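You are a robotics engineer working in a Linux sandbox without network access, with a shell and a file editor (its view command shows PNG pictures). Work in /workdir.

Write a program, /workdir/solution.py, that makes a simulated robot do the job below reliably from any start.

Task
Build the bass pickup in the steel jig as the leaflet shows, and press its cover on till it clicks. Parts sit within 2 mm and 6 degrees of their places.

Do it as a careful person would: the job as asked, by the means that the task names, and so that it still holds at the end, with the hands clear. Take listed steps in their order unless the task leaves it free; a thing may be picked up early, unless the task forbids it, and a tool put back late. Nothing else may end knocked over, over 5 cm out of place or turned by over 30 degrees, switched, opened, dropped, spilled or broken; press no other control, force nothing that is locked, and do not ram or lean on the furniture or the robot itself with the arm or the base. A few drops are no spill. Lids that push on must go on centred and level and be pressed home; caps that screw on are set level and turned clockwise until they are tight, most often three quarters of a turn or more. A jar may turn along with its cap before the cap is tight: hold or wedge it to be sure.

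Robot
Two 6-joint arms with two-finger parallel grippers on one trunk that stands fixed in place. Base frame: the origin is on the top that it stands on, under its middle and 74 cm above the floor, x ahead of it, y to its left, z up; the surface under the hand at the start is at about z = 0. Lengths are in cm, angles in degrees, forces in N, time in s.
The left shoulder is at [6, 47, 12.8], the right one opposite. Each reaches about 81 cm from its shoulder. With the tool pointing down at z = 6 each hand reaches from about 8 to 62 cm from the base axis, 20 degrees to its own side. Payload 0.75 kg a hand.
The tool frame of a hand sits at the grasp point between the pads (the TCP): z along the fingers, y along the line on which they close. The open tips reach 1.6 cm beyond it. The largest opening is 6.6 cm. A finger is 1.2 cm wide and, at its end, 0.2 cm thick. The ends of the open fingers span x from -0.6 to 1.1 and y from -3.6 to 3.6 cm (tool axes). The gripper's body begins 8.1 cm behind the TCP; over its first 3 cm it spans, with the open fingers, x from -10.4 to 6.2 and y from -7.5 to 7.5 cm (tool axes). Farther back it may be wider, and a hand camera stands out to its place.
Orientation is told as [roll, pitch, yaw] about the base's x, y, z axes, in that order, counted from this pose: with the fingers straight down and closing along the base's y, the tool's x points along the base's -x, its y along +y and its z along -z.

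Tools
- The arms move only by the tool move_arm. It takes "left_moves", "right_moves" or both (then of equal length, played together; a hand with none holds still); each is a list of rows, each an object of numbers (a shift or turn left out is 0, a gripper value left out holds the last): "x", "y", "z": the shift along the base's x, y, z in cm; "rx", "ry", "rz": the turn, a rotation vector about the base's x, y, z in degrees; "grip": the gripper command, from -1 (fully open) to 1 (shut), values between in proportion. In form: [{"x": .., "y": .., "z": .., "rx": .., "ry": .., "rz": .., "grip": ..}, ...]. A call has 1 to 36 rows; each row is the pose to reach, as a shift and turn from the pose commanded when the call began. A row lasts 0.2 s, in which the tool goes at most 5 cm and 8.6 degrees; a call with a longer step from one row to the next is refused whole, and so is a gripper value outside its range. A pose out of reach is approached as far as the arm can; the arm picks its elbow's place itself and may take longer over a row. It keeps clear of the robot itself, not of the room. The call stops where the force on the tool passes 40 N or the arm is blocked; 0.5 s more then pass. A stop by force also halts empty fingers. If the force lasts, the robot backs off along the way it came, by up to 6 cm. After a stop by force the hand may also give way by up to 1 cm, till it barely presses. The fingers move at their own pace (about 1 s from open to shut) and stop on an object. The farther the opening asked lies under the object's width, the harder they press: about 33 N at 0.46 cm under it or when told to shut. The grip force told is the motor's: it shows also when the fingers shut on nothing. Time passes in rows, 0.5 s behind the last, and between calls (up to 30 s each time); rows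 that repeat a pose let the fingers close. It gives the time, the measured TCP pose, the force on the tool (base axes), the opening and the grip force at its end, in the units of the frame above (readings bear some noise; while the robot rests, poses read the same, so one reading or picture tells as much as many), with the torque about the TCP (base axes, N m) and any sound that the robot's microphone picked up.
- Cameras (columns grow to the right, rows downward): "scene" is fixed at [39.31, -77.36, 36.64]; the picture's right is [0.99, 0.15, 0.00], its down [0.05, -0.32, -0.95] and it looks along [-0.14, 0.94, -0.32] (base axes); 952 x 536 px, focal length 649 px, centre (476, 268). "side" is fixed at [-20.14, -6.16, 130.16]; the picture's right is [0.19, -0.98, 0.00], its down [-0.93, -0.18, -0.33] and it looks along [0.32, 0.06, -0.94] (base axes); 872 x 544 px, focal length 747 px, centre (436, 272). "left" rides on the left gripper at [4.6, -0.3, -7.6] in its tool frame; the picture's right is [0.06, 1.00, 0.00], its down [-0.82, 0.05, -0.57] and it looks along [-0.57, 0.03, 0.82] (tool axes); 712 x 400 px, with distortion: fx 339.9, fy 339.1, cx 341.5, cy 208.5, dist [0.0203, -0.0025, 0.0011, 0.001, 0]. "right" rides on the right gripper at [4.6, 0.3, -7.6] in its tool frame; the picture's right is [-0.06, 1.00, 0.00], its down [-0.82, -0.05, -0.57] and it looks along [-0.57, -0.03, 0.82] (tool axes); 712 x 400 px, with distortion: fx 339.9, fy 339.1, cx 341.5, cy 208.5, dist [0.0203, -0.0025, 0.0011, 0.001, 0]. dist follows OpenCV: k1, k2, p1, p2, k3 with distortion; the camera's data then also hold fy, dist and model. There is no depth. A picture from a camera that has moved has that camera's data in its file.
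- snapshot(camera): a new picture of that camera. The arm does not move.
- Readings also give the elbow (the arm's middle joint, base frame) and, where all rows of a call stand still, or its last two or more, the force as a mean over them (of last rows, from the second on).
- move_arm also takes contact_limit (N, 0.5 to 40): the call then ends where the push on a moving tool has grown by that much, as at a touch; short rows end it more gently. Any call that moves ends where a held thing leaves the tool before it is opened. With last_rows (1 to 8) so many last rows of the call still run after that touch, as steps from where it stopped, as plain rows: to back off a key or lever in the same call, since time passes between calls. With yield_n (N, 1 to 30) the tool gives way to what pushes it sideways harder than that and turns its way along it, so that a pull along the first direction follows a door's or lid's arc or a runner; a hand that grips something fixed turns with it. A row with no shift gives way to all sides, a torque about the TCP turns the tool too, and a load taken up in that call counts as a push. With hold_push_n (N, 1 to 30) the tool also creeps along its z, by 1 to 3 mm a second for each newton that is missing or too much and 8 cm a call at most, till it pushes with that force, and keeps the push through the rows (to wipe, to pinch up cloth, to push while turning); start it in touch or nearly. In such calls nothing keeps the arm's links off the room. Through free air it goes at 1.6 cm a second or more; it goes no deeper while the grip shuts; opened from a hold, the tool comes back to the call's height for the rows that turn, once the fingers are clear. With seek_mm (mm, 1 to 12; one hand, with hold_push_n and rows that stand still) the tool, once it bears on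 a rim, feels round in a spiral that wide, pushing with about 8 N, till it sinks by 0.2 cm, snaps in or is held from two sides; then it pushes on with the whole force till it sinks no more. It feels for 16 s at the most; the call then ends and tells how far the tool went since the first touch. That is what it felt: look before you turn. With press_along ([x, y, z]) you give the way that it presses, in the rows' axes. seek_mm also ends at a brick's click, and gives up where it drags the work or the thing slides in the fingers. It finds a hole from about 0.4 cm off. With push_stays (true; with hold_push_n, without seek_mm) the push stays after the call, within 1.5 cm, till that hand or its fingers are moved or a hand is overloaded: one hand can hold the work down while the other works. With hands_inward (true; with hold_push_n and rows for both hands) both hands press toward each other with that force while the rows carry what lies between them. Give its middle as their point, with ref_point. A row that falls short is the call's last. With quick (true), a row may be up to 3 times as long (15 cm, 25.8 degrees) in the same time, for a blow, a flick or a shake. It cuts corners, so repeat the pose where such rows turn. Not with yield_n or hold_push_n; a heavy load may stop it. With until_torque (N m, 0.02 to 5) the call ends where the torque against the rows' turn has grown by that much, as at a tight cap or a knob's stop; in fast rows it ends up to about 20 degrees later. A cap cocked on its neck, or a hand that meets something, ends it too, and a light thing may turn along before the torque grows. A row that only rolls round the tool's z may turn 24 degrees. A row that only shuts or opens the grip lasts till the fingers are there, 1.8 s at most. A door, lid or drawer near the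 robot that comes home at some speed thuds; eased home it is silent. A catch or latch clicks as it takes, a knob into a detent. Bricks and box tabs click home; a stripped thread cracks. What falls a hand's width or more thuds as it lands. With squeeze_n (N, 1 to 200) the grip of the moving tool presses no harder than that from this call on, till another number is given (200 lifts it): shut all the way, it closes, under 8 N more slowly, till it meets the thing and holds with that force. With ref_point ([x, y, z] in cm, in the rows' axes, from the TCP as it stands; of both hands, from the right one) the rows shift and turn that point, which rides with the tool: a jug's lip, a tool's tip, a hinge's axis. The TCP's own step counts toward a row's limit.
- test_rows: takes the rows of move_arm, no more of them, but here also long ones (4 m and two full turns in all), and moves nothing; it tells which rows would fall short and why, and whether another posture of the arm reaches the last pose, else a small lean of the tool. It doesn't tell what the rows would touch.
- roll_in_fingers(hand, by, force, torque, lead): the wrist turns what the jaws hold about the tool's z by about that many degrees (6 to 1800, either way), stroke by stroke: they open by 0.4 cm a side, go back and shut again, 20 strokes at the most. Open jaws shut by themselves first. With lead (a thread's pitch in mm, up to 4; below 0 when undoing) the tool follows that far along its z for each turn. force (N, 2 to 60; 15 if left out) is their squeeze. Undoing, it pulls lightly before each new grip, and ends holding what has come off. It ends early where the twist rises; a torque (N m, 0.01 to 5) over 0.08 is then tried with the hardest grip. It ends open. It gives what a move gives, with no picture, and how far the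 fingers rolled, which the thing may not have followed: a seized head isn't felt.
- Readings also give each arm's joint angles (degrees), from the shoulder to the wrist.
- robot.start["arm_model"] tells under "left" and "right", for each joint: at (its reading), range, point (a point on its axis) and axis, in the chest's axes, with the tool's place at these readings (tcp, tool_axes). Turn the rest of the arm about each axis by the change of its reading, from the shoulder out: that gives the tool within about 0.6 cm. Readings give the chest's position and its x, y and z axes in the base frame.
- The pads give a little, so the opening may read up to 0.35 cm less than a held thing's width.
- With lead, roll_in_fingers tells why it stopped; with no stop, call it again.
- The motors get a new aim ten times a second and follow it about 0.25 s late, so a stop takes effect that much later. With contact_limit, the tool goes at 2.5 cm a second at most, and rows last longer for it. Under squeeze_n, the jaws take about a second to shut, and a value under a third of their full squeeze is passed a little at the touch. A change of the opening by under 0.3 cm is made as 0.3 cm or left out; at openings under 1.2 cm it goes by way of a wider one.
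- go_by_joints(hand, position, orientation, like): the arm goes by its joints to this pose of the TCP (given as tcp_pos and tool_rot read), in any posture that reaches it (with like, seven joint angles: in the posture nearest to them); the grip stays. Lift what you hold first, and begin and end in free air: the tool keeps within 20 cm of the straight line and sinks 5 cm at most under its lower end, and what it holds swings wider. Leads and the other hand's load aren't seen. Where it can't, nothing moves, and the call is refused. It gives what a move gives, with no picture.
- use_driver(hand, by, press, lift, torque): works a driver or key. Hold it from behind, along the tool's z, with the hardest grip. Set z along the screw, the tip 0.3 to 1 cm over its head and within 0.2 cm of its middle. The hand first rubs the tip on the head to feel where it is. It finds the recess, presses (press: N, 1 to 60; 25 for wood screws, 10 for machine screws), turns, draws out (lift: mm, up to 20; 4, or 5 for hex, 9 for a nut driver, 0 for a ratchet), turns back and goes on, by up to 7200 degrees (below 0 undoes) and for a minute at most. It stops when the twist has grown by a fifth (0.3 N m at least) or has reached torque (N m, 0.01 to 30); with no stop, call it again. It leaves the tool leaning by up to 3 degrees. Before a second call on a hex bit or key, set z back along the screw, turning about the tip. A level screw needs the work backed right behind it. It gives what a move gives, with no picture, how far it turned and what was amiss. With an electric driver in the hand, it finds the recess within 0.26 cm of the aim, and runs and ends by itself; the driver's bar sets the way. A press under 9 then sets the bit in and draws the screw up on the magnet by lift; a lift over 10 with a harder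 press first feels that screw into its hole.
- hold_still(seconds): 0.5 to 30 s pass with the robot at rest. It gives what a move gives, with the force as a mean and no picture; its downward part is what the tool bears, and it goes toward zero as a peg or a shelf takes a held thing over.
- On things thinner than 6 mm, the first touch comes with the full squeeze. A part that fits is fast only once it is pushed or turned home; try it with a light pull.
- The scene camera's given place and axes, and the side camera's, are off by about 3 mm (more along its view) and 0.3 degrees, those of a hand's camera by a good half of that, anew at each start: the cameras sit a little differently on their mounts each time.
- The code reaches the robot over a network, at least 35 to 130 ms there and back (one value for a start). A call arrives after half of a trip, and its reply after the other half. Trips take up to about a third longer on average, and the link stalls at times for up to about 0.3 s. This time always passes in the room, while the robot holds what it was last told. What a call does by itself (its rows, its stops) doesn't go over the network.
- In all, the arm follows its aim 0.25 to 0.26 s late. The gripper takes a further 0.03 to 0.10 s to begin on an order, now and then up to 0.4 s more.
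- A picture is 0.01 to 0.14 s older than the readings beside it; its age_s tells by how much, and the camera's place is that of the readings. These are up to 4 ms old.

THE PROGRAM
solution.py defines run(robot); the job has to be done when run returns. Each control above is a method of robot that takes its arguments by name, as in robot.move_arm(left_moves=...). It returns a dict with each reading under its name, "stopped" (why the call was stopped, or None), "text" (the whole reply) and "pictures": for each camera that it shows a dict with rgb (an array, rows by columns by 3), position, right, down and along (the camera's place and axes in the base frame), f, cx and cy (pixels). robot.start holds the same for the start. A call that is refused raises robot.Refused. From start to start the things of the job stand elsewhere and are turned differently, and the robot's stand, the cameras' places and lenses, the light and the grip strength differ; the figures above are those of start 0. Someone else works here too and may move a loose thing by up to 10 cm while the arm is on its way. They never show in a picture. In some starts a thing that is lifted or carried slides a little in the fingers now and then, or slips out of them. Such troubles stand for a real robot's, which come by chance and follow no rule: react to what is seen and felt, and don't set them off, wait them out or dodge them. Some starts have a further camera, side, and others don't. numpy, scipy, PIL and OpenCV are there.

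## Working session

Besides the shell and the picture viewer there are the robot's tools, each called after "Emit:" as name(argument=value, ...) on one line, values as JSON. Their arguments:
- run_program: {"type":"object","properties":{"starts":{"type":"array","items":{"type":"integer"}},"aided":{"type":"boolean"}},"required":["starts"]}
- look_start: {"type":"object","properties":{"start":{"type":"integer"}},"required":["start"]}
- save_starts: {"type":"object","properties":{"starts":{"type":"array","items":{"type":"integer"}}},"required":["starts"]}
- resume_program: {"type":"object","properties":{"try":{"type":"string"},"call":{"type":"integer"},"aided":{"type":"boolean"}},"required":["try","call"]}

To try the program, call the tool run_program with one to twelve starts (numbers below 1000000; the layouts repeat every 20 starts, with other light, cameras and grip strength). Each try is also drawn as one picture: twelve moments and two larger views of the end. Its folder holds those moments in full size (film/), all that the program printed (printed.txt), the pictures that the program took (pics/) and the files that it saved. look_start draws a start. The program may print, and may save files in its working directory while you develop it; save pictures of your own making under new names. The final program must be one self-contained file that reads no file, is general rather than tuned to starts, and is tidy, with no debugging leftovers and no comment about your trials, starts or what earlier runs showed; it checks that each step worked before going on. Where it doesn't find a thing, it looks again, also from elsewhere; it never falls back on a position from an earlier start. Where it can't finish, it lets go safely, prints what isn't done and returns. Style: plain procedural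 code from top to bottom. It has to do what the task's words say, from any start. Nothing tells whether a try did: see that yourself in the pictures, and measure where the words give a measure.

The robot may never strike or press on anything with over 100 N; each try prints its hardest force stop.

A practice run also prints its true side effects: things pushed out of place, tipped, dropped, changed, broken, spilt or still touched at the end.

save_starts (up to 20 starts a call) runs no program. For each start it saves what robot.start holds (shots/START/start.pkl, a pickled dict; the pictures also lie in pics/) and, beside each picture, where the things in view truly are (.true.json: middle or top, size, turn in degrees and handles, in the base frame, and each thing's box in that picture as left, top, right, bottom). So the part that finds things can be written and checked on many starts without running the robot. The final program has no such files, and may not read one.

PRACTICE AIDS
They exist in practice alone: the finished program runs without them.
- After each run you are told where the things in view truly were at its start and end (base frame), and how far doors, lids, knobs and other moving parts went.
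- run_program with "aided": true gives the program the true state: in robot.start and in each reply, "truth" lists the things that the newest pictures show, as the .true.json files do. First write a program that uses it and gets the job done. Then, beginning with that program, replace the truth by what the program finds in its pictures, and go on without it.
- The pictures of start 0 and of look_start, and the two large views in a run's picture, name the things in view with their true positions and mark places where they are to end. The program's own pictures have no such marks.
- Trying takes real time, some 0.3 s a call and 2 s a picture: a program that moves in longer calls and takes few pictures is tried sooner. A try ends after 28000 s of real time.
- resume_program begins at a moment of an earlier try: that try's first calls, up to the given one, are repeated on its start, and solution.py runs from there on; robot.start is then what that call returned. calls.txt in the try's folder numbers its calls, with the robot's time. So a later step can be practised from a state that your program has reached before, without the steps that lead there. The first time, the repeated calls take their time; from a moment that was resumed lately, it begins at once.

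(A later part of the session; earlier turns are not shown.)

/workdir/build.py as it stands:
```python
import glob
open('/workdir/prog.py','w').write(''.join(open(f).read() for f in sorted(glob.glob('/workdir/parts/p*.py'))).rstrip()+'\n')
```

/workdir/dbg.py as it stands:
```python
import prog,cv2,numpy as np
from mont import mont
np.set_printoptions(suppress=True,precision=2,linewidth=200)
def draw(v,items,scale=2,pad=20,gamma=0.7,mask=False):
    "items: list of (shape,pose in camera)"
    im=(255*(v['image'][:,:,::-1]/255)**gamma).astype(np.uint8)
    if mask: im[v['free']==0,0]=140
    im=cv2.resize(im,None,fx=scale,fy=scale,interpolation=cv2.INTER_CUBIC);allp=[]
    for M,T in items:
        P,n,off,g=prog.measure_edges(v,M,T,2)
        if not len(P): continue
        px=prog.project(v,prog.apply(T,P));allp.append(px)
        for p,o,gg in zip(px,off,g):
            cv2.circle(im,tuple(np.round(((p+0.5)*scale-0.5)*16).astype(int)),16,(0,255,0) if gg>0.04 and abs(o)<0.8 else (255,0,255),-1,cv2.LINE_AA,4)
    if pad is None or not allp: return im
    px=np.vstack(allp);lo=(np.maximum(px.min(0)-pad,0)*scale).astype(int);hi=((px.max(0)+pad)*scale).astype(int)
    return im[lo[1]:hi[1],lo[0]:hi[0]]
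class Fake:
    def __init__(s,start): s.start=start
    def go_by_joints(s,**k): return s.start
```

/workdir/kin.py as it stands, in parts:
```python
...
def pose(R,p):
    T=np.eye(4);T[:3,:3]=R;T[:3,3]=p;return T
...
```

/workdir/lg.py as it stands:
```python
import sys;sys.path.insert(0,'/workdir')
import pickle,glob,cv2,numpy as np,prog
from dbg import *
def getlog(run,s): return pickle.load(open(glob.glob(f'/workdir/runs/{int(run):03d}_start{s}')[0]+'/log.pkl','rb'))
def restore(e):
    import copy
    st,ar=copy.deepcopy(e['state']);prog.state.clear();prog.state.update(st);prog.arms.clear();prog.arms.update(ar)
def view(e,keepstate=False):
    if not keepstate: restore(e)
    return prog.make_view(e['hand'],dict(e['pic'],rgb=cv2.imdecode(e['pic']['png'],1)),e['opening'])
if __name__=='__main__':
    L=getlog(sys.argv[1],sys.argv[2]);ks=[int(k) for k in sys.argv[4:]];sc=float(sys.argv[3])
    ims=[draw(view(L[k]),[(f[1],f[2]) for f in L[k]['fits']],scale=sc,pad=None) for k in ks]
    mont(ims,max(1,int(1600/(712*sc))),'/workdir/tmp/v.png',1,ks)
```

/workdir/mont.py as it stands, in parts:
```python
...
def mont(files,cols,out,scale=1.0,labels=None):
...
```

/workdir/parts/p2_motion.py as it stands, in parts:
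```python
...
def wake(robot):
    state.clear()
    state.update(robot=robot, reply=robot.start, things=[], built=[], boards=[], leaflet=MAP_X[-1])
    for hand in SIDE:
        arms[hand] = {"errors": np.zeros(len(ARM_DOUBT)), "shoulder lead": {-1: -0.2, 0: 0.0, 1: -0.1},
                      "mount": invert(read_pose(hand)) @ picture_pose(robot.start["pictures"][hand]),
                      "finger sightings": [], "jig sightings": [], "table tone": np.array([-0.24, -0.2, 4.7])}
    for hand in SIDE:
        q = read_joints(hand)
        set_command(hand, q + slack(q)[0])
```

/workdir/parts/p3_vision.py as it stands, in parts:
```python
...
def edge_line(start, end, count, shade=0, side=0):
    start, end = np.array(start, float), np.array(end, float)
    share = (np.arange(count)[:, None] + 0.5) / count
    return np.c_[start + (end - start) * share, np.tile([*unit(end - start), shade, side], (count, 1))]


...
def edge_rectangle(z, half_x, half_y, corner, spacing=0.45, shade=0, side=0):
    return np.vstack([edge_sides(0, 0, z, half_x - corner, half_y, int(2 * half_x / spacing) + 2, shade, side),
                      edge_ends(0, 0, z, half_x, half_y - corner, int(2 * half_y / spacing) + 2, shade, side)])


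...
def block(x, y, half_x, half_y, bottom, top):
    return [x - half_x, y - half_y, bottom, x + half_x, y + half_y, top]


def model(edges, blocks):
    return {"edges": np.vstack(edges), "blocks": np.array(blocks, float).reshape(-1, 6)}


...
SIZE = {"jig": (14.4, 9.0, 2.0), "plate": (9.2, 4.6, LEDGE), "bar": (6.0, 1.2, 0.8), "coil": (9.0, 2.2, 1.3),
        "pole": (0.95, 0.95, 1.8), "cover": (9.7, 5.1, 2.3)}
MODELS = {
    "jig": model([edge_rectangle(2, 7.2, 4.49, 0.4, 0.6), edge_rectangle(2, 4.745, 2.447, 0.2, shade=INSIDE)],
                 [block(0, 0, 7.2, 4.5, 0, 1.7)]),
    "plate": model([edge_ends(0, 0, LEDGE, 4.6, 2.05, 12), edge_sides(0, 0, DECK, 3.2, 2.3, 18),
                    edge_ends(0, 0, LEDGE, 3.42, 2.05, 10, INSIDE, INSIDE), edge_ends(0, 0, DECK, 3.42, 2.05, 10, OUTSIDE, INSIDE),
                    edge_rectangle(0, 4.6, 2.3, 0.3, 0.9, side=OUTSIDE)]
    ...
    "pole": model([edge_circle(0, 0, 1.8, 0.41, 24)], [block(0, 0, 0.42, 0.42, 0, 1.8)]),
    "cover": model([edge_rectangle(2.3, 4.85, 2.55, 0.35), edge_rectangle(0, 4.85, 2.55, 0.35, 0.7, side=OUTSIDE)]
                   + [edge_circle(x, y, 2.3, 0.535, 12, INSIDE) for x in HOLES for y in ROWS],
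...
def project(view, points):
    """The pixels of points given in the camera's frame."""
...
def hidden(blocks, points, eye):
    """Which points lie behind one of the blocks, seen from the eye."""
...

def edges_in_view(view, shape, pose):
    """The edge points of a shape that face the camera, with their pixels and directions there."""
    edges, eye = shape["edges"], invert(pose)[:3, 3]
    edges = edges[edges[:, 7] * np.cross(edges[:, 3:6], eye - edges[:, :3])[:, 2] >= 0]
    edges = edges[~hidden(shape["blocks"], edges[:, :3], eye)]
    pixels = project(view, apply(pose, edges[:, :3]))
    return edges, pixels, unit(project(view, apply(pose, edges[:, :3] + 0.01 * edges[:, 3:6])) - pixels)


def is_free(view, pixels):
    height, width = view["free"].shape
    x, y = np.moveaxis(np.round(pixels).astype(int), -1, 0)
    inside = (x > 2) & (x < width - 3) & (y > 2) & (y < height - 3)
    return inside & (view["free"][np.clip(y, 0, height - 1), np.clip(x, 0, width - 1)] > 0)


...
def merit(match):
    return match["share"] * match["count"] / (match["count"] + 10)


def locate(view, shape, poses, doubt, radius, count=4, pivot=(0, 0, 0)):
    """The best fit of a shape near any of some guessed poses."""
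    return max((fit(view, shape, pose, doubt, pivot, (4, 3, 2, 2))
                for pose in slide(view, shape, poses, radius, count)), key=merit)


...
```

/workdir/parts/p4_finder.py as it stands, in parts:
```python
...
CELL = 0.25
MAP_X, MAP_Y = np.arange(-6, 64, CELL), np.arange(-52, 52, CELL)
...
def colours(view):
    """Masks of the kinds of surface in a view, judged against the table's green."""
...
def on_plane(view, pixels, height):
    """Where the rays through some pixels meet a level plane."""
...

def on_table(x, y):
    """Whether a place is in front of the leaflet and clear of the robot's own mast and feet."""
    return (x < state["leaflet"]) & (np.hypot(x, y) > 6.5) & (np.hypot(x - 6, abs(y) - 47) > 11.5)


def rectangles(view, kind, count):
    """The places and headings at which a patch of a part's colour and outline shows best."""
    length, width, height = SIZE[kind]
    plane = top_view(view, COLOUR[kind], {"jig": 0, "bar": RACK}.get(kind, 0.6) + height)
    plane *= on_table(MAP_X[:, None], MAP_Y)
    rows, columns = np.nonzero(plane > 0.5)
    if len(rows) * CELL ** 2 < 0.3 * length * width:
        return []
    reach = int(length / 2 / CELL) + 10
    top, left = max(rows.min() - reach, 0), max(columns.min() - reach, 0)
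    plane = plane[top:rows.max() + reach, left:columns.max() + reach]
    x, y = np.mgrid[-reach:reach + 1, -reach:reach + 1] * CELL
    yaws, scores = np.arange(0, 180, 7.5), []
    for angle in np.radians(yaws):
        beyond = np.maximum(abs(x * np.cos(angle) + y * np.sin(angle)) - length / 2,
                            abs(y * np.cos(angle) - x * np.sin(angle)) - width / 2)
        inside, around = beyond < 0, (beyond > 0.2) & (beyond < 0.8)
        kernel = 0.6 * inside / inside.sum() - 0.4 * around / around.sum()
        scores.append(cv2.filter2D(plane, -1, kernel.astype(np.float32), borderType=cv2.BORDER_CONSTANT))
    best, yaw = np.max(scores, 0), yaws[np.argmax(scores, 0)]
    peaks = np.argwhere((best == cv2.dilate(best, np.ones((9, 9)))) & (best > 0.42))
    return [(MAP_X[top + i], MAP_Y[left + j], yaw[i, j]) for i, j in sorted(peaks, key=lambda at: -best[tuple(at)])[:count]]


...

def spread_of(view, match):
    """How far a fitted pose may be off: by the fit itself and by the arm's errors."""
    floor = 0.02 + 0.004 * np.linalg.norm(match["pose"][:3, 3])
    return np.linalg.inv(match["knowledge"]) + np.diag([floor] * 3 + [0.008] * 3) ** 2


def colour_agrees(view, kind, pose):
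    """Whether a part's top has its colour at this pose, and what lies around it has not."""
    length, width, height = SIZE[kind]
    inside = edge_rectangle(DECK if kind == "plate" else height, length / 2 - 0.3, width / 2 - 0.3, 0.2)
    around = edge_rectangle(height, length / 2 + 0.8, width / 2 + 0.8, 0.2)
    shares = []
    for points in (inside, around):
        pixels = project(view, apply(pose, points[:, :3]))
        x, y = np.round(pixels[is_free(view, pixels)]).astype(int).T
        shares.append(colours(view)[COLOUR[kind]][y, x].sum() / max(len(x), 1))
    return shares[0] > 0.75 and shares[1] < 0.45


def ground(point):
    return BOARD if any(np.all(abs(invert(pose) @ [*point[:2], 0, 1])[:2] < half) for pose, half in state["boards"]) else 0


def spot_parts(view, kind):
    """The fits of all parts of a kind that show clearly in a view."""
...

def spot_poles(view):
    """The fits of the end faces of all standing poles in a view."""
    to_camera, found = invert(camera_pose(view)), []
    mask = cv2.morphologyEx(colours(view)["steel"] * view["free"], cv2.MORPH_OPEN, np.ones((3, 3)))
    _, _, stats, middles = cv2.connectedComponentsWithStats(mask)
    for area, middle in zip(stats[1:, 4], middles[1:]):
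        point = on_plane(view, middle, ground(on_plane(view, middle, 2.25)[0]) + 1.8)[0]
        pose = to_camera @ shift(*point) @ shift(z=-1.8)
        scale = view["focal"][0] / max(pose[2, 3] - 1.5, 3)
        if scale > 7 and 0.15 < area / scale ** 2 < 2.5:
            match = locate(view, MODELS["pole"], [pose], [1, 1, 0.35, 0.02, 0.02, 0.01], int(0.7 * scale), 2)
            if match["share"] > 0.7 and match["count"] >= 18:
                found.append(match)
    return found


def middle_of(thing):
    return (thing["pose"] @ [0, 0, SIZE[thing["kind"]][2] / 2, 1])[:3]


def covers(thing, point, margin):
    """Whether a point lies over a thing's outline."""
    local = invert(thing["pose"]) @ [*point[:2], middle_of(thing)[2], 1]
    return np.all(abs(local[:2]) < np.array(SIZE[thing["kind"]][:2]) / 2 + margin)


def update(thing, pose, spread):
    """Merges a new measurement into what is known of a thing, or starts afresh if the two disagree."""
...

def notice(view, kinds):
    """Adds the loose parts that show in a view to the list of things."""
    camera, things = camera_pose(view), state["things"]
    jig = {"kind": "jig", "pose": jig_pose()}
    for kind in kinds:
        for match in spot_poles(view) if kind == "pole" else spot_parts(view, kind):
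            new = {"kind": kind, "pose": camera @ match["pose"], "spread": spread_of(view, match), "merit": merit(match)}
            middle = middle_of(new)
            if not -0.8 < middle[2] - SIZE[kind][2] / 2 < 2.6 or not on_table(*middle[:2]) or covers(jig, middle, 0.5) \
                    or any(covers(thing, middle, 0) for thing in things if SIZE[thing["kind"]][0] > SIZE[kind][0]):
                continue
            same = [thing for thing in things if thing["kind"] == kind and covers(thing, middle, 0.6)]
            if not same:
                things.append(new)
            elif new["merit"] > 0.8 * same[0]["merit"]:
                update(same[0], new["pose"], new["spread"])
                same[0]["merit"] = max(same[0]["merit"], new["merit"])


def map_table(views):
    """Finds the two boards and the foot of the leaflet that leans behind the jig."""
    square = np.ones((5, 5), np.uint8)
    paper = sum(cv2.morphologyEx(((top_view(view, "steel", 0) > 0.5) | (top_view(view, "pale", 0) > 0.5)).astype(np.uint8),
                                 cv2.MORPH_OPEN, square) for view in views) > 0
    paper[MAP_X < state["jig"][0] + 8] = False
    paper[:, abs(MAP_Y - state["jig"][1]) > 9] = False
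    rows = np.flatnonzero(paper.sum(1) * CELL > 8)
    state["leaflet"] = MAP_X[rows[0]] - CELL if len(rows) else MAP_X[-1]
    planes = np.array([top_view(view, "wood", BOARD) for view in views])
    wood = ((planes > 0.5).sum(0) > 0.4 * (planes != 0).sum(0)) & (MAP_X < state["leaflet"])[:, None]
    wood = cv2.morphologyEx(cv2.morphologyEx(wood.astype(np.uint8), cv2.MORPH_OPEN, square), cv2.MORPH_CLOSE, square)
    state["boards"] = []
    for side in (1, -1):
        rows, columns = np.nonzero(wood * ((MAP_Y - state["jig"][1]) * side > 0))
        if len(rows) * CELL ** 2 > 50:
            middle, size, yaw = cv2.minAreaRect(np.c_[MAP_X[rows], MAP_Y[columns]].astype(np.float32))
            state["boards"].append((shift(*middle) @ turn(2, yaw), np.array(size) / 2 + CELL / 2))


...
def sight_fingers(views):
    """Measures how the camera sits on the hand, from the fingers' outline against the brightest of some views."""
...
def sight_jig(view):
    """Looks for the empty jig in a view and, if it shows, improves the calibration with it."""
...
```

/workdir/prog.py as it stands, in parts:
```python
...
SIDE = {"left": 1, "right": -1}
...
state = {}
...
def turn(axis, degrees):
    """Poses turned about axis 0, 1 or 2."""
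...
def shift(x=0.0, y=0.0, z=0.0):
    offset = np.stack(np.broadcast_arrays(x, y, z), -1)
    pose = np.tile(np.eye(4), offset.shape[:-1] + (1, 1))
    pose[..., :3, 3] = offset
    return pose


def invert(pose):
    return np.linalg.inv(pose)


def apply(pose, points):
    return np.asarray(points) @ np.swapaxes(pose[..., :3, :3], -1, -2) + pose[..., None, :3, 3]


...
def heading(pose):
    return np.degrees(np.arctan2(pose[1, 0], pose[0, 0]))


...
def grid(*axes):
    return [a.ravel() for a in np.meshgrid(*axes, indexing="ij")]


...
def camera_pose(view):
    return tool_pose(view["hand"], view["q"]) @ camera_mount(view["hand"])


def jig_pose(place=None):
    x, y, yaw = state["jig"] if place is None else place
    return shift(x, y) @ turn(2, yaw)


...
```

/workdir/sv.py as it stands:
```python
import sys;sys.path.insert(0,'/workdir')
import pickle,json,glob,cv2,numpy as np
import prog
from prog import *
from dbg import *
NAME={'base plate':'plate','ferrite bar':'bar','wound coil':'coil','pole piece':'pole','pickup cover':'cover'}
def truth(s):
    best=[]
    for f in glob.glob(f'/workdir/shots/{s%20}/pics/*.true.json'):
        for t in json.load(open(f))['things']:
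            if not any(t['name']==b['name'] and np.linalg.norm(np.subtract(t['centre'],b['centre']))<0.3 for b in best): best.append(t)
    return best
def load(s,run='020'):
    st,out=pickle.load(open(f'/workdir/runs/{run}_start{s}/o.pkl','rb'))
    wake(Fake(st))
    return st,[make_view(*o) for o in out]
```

```bash
cd /workdir; python3 - <<'E'
def sub(p,old,new):
    s=open(p).read();assert s.count(old)==1,(old,s.count(old));open(p,'w').write(s.replace(old,new))
def between(p,a,b,new):
    s=open(p).read();i=s.index(a);j=s.index(b,i) if b else len(s);open(p,'w').write(s[:i]+new+s[j:])
p='parts/p3_vision.py'
sub(p,'''        "pole": (0.95, 0.95, 1.8), "cover": (9.7, 5.1, 2.3)}''','''        "pole": (0.95, 0.95, 1.8), "lying pole": (1.8, 0.95, 0.95), "cover": (9.7, 5.1, 2.3)}''')
sub(p,'''    "cover": model([edge_rectangle(2.3''','''    "lying pole": model([np.zeros((36, 8))], [block(0, 0, 0.9, 0.475, 0, 0.95)]),
    "cover": model([edge_rectangle(2.3''')
sub(p,'''def edges_in_view(view, shape, pose):
    """The edge points of a shape that face the camera, with their pixels and directions there."""
    edges, eye = shape["edges"], invert(pose)[:3, 3]
    edges = edges[edges[:, 7] * np.cross(edges[:, 3:6], eye - edges[:, :3])[:, 2] >= 0]
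    edges = edges[~hidden(shape["blocks"], edges[:, :3], eye)]
''','''def lying_outline(eye):
    """The flanks of a lying pole and the upper rims of its ends, seen from the eye."""
    facing = np.arctan2(eye[2] - 0.475, eye[1])
    edges = [edge_line(*([x, 0.46 * np.cos(angle), 0.475 + 0.46 * np.sin(angle)] for x in (-0.7, 0.7)), 9)
             for angle in (facing - 1.54, facing + 1.54)]
    angle = facing + np.linspace(-1.1, 1.1, 9)
    return np.vstack(edges + [np.c_[np.full(9, x), 0.44 * np.cos(angle), 0.475 + 0.44 * np.sin(angle),
                                    np.zeros(9), -np.sin(angle), np.cos(angle), np.zeros((9, 2))] for x in (-0.88, 0.88)])


def edges_in_view(view, shape, pose):
    """The edge points of a shape that face the camera, with their pixels and directions there."""
    edges, eye = shape["edges"], invert(pose)[:3, 3]
    if shape is MODELS["lying pole"]:
        edges = lying_outline(eye)
    else:
        edges = edges[edges[:, 7] * np.cross(edges[:, 3:6], eye - edges[:, :3])[:, 2] >= 0]
        edges = edges[~hidden(shape["blocks"], edges[:, :3], eye)]
''')
p='parts/p2_motion.py'
sub(p,'leaflet=MAP_X[-1])','leaflet=(MAP_X[-1], MAP_Y[0], MAP_Y[-1]))')
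p='parts/p4_finder.py'
between(p,'def on_table','def rectangles','''def on_table(x, y):
    """Whether a place is clear of the leaflet and of the robot's own mast and feet."""
    foot, right, left = state["leaflet"]
    return (((x < foot) | ((x < foot + 10) & ((y < right) | (y > left))))
            & (np.hypot(x, y) > 6.5) & (np.hypot(x - 6, abs(y) - 47) > 11.5))


''')
between(p,'def spread_of','def colour_agrees','''def spread_of(view, match):
    """How far a fitted pose may be off: by the fit itself and, the farther away, by the arm's errors."""
    far = np.sum(match["pose"][:3, 3] ** 2)
    return np.linalg.inv(match["knowledge"]) + np.diag([0.02 + 0.0003 * far] * 3 + [0.0001 * far] * 3) ** 2


''')
between(p,'def spot_poles','def middle_of','''def steel_patches(view):
    """The middles of the patches of bare steel in a view that are about as large as a pole."""
    mask = cv2.morphologyEx(colours(view)["steel"] * view["free"], cv2.MORPH_OPEN, np.ones((3, 3)))
    _, _, stats, middles = cv2.connectedComponentsWithStats(mask)
    to_camera = invert(camera_pose(view))
    scales = view["focal"][0] / np.maximum(apply(to_camera, on_plane(view, middles, 1.8))[:, 2], 3)
    return [(middle, scale) for area, middle, scale in zip(stats[1:, 4], middles[1:], scales[1:])
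            if scale > 7 and 0.15 < area / scale ** 2 < 2.5]


def spot_poles(view):
    """The fits of the end faces of all standing poles in a view."""
    to_camera, found = invert(camera_pose(view)), []
    for middle, scale in steel_patches(view):
        point = on_plane(view, middle, ground(on_plane(view, middle, 2.25)[0]) + 1.8)[0]
        match = locate(view, MODELS["pole"], [to_camera @ shift(*point) @ shift(z=-1.8)],
                       [1, 1, 0.35, 0.02, 0.02, 0.01], int(0.7 * scale), 2)
        if match["share"] > 0.7 and match["count"] >= 18:
            found.append(match)
    return found


def shines_along(view, pose):
    """Whether bare steel shows all along a lying pole at this pose."""
    along, across = grid(np.linspace(-0.65, 0.65, 6), np.linspace(-0.3, 0.3, 5))
    pixels = project(view, apply(pose, np.c_[along, across, np.full(len(along), 0.7)]))
    free = is_free(view, pixels)
    x, y = np.round(pixels * free[:, None]).astype(int).T
    return (colours(view)["steel"][y, x] & free).reshape(6, 5).any(1).all()


def spot_lying_poles(view):
    to_camera, found = invert(camera_pose(view)), []
    for middle, scale in steel_patches(view):
        point = on_plane(view, middle, 0.8 + ground(on_plane(view, middle, 0.8)[0]))[0]
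        poses = [to_camera @ shift(*point[:2], z) @ turn(2, yaw)
                 for yaw in range(0, 180, 15) for z in [point[2] - 0.8]]
        match = locate(view, MODELS["lying pole"], poses, [1, 1, 0.3, 0.01, 0.02, 0.2], int(0.5 * scale), 3, (0, 0, 0.475))
        if match["share"] > 0.62 and match["count"] >= 27 and shines_along(view, match["pose"]):
            found.append(match)
    return found


''')
sub(p,'''        poses = [to_camera @ shift(*point[:2], z) @ turn(2, yaw)
                 for yaw in range(0, 180, 15) for z in [point[2] - 0.8]]
''','''        poses = to_camera @ shift(*point) @ shift(z=-0.8) @ turn(2, np.arange(0, 180, 15))
''')
between(p,'def notice','def map_table','''def notice(view, kinds):
    """Adds the loose parts that show in a view to the list of things."""
    camera, things = camera_pose(view), state["things"]
    jig = {"kind": "jig", "pose": jig_pose()}
    for kind in kinds:
        spot = {"pole": spot_poles, "lying pole": spot_lying_poles}.get(kind)
        for match in spot(view) if spot else spot_parts(view, kind):
            new = {"kind": kind, "pose": camera @ match["pose"], "spread": spread_of(view, match), "merit": merit(match)}
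            middle = middle_of(new)
            if not -0.8 < middle[2] - SIZE[kind][2] / 2 < 2.6 or not on_table(*middle[:2]) or covers(jig, middle, 0.5) \\
                    or any(covers(thing, middle, 0) for thing in things if SIZE[thing["kind"]][0] > 2 * SIZE[kind][0]):
                continue
            same = [thing for thing in things if thing["kind"] == kind and covers(thing, middle, 0.6)]
            if not same:
                things.append(new)
            elif new["merit"] > 0.8 * same[0]["merit"]:
                update(same[0], new["pose"], new["spread"])
                same[0]["merit"] = max(same[0]["merit"], new["merit"])


''')
between(p,'    paper[MAP_X < state','    planes = np.array','''    paper[MAP_X < state["jig"][0] + 8] = False
    rows = np.flatnonzero(paper[:, abs(MAP_Y - state["jig"][1]) < 9].sum(1) * CELL > 8)
    if len(rows):
        edge = MAP_Y[paper[rows[0]:rows[0] + 8].any(0) & (abs(MAP_Y - state["jig"][1]) < 32)]
        state["leaflet"] = MAP_X[rows[0]] - CELL, edge.min() - 0.5, edge.max() + 0.5
''')
sub(p,'(MAP_X < state["leaflet"])[:, None]','(MAP_X < state["leaflet"][0])[:, None]')
E
python3 build.py; cat > t11.py <<'E'
from sv import *
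import time
from t9 import report
NAME['pole piece']='pole'
for s in map(int,sys.argv[1:]):
    st,V=load(s)
    for h in SIDE: sight_fingers([v for v in V if v['hand']==h][:6])
    for v in V: sight_jig(v)
    map_table(V);print(s,state['jig'],np.round(state['leaflet'],1))
    T=[t for t in truth(s) if t['name']=='pole piece']
    for k,v in enumerate(V):
        for m in spot_lying_poles(v):
            P=camera_pose(v)@m['pose'];c=apply(P,[[0,0,.475]])[0];t=min(T,key=lambda t:np.linalg.norm(c-t['centre']))
            print('  ',k,'share %.2f n %d'%(m['share'],m['count']),(c-t['centre'],t['tilt']) if np.linalg.norm(c-t['centre'])<2.5 else ('FALSE',c,on_table(*c[:2])),'yaw %.0f'%heading(P))
E
python3 t11.py 3 6 8 10 13 14
```

```text
3 [20.13  2.98 90.15] [ 37.5 -18.5  25. ]
   3 share 0.71 n 36 (array([0.34, 0.53, 0.89]), 90) yaw 95
   3 share 0.83 n 36 ('FALSE', array([42.86,  6.64,  0.49]), np.False_) yaw 75
   4 share 0.75 n 36 ('FALSE', array([46.57, 17.93,  0.53]), np.False_) yaw 170
   7 share 0.81 n 27 (array([-0.1 ,  1.04, -0.05]), 90) yaw 90
   8 share 0.70 n 36 ('FALSE', array([1.23, 3.26, 0.44]), np.False_) yaw 95
   8 share 0.89 n 36 (array([-0.66,  0.9 , -0.09]), 90) yaw 87
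   9 share 0.80 n 36 (array([-0.24,  1.06, -0.09]), 90) yaw 87
6 [15.19 -1.22 89.53] [ 32.  -23.5  21. ]
   6 share 0.77 n 36 (array([-0.92,  0.37, -0.03]), 90) yaw 95
   9 share 0.81 n 36 (array([-0.47, -0.55, -0.06]), 90) yaw 97
   9 share 0.66 n 36 ('FALSE', array([ 45.77, -18.29,   0.46]), np.False_) yaw 148
   10 share 0.89 n 36 (array([-0.84, -0.06, -0.06]), 90) yaw 94
   10 share 0.84 n 36 ('FALSE', array([ 45.77, -10.22,   0.45]), np.False_) yaw 83
8 [31.49  8.59 90.95] [ 48.5 -16.5  28.5]
10 [35.1   8.03 89.91] [ 63.8 -52.   51.8]
   3 share 0.69 n 36 (array([ 0.14,  0.04, -0.05]), 90) yaw 101
   8 share 0.69 n 36 (array([-0.8 ,  0.79, -0.07]), 90) yaw 110
   9 share 0.80 n 36 (array([-0.84,  0.7 , -0.1 ]), 90) yaw 91
   10 share 0.86 n 36 (array([-0.84,  1.25,  0.  ]), 90) yaw 97
   10 share 0.80 n 36 (array([-0.49,  0.93, -0.1 ]), 90) yaw 87
13 [15.18  8.22 88.51] [33.2 -9.8 33.2]
   0 share 0.63 n 27 ('FALSE', array([12.55, 29.59,  1.37]), np.True_) yaw 93
14 [29.16 12.41 89.34] [47.2 -9.  34.2]
```

```bash
cd /workdir; cat > t12.py <<'E'
from sv import *
st,V=load(8)
for h in SIDE: sight_fingers([v for v in V if v['hand']==h][:6])
for v in V: sight_jig(v)
map_table(V);ims=[]
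print(len(V))
for k,view in enumerate(V):
    to_camera=invert(camera_pose(view))
    for middle, scale in steel_patches(view):
        point = on_plane(view, middle, 0.8 + ground(on_plane(view, middle, 0.8)[0]))[0]
        if np.linalg.norm(point[:2]-[45.5,-8.2])>3.5: continue
        poses = to_camera @ shift(*point) @ shift(z=-0.8) @ turn(2, np.arange(0, 180, 15))
        m = locate(view, MODELS["lying pole"], poses, [1, 1, 0.3, 0.01, 0.02, 0.2], int(0.5 * scale), 3, (0, 0, 0.475))
        print(k,point,scale,m['share'],m['count'],shines_along(view,m['pose']))
        ims.append(draw(view,[(MODELS['lying pole'],m['pose'])],scale=6,pad=12))
mont(ims,5,'/workdir/tmp/v.png',1,list(range(len(ims))))
E
python3 t12.py; cat t8.py
```

```text
12
9 [44.68 -8.65  0.8 ] 11.467225251061352 0.7222222 36 False
10 [44.46 -8.44  0.8 ] 11.583787247491767 0.6944444 36 False
# planner feasibility from the truth
from sv import *
import time
JX={0:(30,3),2:(30,3),11:(30,3),1:(25,8),15:(25,8),3:(20,3),4:(20,3),17:(20,3),19:(20,3),5:(30,-2),6:(15,-2),7:(30,8),8:(30,8),9:(25,-2),18:(25,-2),10:(35,8),12:(25,3),13:(15,8),14:(30,13),16:(15,3)}
def world(s):
    wake(Fake(pickle.load(open(f'shots/{s}/start.pkl','rb'))))
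    j=JX[s];state['jig']=np.array([*j,90.]);state['leaflet']=j[0]+17.4
    state['boards']=[(shift(j[0]+2,j[1]+d),np.array([12.5,8.5])) for d in (20.5,-20.5)]
    for t in truth(s):
        if t['name'] in NAME:
            k=NAME[t['name']]
            if t['tilt']>60: continue
            c=np.array(t['centre']);h=t['size'][2]/2;R=np.eye(4)
            if t['tilt']>1:
                b=min(state['boards'],key=lambda b:np.linalg.norm(b[0][:2,3]-c[:2]));d=c[:2]-b[0][:2,3]
                R=turn(1,t['tilt']*np.sign(d[0])) if abs(d[0])-12.5>abs(d[1])-8.5 else turn(0,-t['tilt']*np.sign(d[1]))
            state['things'].append(dict(kind=k,pose=shift(*c)@R@turn(2,t['yaw'])@shift(z=-h),merit=1))
if __name__=='__main__':
  for s in range(20):
    world(s);out=[];t0=time.time()
    for kind in ('plate','bar','coil','pole','cover'):
        for n,th in enumerate([t for t in state['things'] if t['kind']==kind]):
            seat=seat_of(kind,n)
            try:
                h,g=plan_grasp(th,jig_pose()@seat);state['working']=h
                c,way=plan_placing(h,kind,g,jig_pose()@seat)
                pin=(g@[*PINCH,1]);ax=g[:3,:3]
                out.append('%s:%s p%d r%d u%.0f c%.1f'%(kind[:2],h[0],round(np.degrees(np.arcsin(ax[2,0]))),round(np.degrees(np.arcsin(ax[2,1]))),-pin[0]*np.sign(ax[0,0]) if kind!='pole' else 0,c) if kind!='pole' else '%s%d'%(h[0],round(np.degrees(np.arcsin(ax[2,0])))))
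            except Trouble as e: out.append('**%s FAIL %s'%(kind,th['pose'][:2,3]))
            forget(th);state['built'].append(dict(kind=kind,pose=seat))
    print(s,' | '.join(out),round(time.time()-t0,1))
```

```bash
cd /workdir; awk '/PART pole 0/{f=1} f' runs/021_start9/log.txt | grep -v "work\|settle" | cut -c1-150 | head -70
```

```text
 424 #254 v59 PART pole 0
 437 #259 v60   again 0.04 [ 27.76 -12.8    0.93] tilt 0.0 share 0.71 n 24
 441 #261 v61   again 0.03 [ 27.78 -12.79   0.95] tilt 0.0 share 0.88 n 24
 450 #266 v61  picked right w 0.78 pinch [-0.    0.01  1.33] axis [ 0. -0. -1.] q [ 58.  20. 104.  -1.  56. -34.]
 460 #270 v62   held mm [-0.1 -0.4  0. ] deg [ 0.1 -0.1  0. ] share 0.80 n 10 w 0.78
 468 #277 v63   held mm [-0.   0.7  0.1] deg [-0.  0.  0.] share 0.80 n 10 w 0.78
 471 #278 v63  lowered True mm [-1.1 -1.2  2.2] deg [-0.2  0.2  0.2] F [-0.2, 0.5, 0.6]
 477 #282 v64  inspect pole mm [ 0.2 -0.4 -1.6] deg [ 0.  -0.1  0. ] share 0.85 n 180
 477 #282 v64 PART pole 1
 483 #285 v65   again 0.05 [ 10.37 -25.07   0.88] tilt 0.0 share 0.75 n 24
 486 #287 v66   again 0.19 [ 10.23 -25.1    0.76] tilt 0.1 share 0.78 n 24
 493 #291 v66  picked right w 0.78 pinch [0.01 0.01 1.41] axis [-0.13 -0.03 -0.99] q [ 72.  -7. 142.   8.  49.  49.]
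 498 #293 v67   held mm [-4.3 -1.3 -2.4] deg [-0.1 -0.   0. ] share 0.53 n 14 w 0.78
 510 #302 v68   held mm [6.6 2.1 3.7] deg [-0.  -0.1 -0. ] share 0.80 n 10 w 0.81
 514 #305 v69   held mm [ 0.1 -0.1  0.1] deg [ 0. -0.  0.] share 0.90 n 10 w 0.81
 517 #306 v69  lowered True mm [-0.6 -0.1  1.5] deg [ 0.2  0.2 -0.1] F [2.3, 8.6, 5.3]
 523 #310 v70  inspect pole mm [-0.9 -0.1 -0. ] deg [-0. -0. -0.] share 0.76 n 377
 523 #310 v70 PART pole 2
 527 #312 v71   again inf [ 19.79 -35.14   0.9 ] tilt 0.1 share 0.50 n 24
 527 #312 v71 TROUBLE in pick_up the pole is not where it was
 527 #312 v71 PART pole 2
 531 #314 v72   again 0.03 [ 25.46 -30.14   1.87] tilt 0.1 share 0.67 n 24
 534 #316 v73   again 0.02 [ 25.49 -30.15   1.86] tilt 0.1 share 0.83 n 24
 542 #321 v73  picked right w 0.81 pinch [0.03 0.   1.35] axis [ 0.  0. -1.] q [ 40.  -6. 137.  -1.  48.  39.]
 549 #324 v74   held mm [-0.2  0.3  0.1] deg [-0.  -0.1  0. ] share 0.90 n 10 w 0.81
 554 #328 v75   held mm [-4.3 -0.1 -3.8] deg [0.  0.1 0. ] share 0.64 n 14 w 0.81
 561 #334 v76   held mm [-0.3 -0.3 -0. ] deg [ 0. -0.  0.] share 0.53 n 14 w 0.81
 565 #338 v77   held mm [ 0.  -0.5 -0. ] deg [0.1 0.  0. ] share 0.60 n 14 w 0.81
 570 #343 v78   held mm [-0.   0.1 -0. ] deg [-0.  0. -0.] share 0.68 n 14 w 0.81
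 571 #345 v79   held mm [-0.1 -0.6 -0. ] deg [ 0.  0. -0.] share 0.55 n 15 w 0.81
 578 #349 v79  lowered True mm [-2.6  1.4  7.1] deg [0.4 0.8 0.1] F [0.4, 0.3, 6.3]
 584 #353 v80  inspect pole mm [ 0.4 -0.6 -0. ] deg [ 0.  0. -0.] share 0.79 n 329
 584 #353 v80 PART pole 3
 590 #356 v81   again 0.07 [ 29.45 -29.62   1.74] tilt 0.2 share 1.00 n 24
 594 #358 v82   again 0.05 [ 29.5  -29.63   1.66] tilt 0.2 share 0.88 n 24
 605 #365 v82  picked right w 0.81 pinch [-0.03 -0.01  1.32] axis [-0.01 -0.01 -1.  ] q [ 36.   1. 129.  -1.  50.  34.]
 612 #368 v83   held mm [-4.8  0.2 -4.4] deg [ 0.   0.2 -0. ] share 0.77 n 13 w 0.81
 622 #377 v84   held mm [-0.  -0.1 -0. ] deg [ 0.  0. -0.] share 0.68 n 14 w 0.81
 626 #378 v84  lowered True mm [ 0.5 -0.6  4. ] deg [ 0.2 -0.4  0.3] F [0.6, 1.2, 2.5]
 632 #382 v85  inspect pole mm [-1.3  0.5  0.9] deg [-0.  -0.2  0. ] share 1.00 n 24
 632 #382 v85 PART pole 4
 637 #385 v86   again 0.05 [ 10.97 -20.76   0.87] tilt 0.0 share 0.79 n 24
 640 #387 v87   again 0.06 [ 11.   -20.74   0.91] tilt 0.0 share 0.79 n 24
 648 #391 v87  picked right w 0.81 pinch [0.03 0.01 1.44] axis [-0.14  0.01 -0.99] q [ 72.  -1. 135.   9.  49.  64.]
 654 #394 v88   held mm [0.8 0.  0.2] deg [ 0.  -0.1  0. ] share 1.00 n 10 w 0.81
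 660 #399 v89   held mm [-0.   0.   0.1] deg [-0.  -0.1  0. ] share 1.00 n 10 w 0.81
 663 #400 v89  lowered True mm [ 0.7 -0.1  2. ] deg [0.1 0.1 0.1] F [-0.9, -4.0, 1.3]
 669 #404 v90  inspect pole mm [ 0.3 -0.1  0.2] deg [ 0. -0.  0.] share 0.66 n 464
 669 #404 v90 PART pole 5
 672 #406 v91   again 0.09 [ 40.14 -13.94   0.88] tilt 0.1 share 0.88 n 24
 675 #408 v92   again 0.15 [ 40.13 -13.83   0.69] tilt 0.2 share 1.00 n 24
 687 #416 v92  picked right w 0.81 pinch [0.01 0.06 1.48] axis [ 0.    0.01 -1.  ] q [ 45.  31.  85.  -1.  63. -47.]
 691 #418 v93   held mm [ 0.1 -5.4 -4.5] deg [-0.1 -0.  -0. ] share 0.78 n 18 w 0.81
 702 #427 v94   held mm [-0. -0.  0.] deg [-0. -0. -0.] share 0.77 n 18 w 0.81
 704 #429 v95   held mm [-0. -0.  0.] deg [-0. -0. -0.] share 0.84 n 18 w 0.81
 707 #430 v95  lowered True mm [1.4 0.2 2.8] deg [ 0.  -0.2 -0.1] F [5.1, 7.4, 8.4]
 712 #434 v96  inspect pole mm [ 1.3 -0.8  1.3] deg [ 0. -0.  0.] share 0.67 n 410
 712 #434 v96 PART pole 6
 716 #436 v97   again inf [ 38.57 -28.36   1.89] tilt 0.1 share 0.46 n 24
 716 #436 v97 TROUBLE in pick_up the pole is not where it was
 716 #436 v97 PART pole 6
 718 #438 v98   again 0.17 [ 38.83 -28.06   1.35] tilt 0.2 share 1.00 n 24
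 721 #440 v99   again 0.04 [ 38.84 -28.03   1.39] tilt 0.2 share 0.88 n 24
 729 #444 v99  picked right w 0.78 pinch [0.01 0.01 1.35] axis [-0. -0. -1.] q [ 31.  15. 110.  -1.  54. -31.]
 733 #446 v100   held mm [-2.4 -3.9 -4.1] deg [-0.2  0.  -0. ] share 0.64 n 14 w 0.78
 741 #453 v101   held mm [-0.  0.  0.] deg [-0.  0. -0.] share 0.79 n 14 w 0.78
 744 #454 v101  lowered True mm [0.7 0.1 1.6] deg [ 0.2  0.1 -0.3] F [-2.7, -4.8, -1.4]
 750 #458 v102  inspect pole mm [ 1.4 -0.7  2. ] deg [ 0. -0.  0.] share 0.62 n 328
 750 #458 v102 PART pole 7
```

```bash
cd /workdir; cat > t13.py <<'E'
from lg import *
L=getlog(21,9);ims=[];ks=[62,63,67,69,74,75,83,88,89,93,64,70,80,85,90]
for k in ks:
    im=cv2.imdecode(L[k]['pic']['png'],1)[:,:,::-1];im=(255*(im/255)**0.7).astype(np.uint8)
    y=165 if k not in(64,70,80,85,90) else 125
    ims.append(cv2.resize(im[y-50:y+60,290:395],None,fx=3,fy=3,interpolation=cv2.INTER_CUBIC))
mont(ims,5,'/workdir/tmp/v.png',1,ks)
E
python3 t13.py
```

```text
(no output)
```

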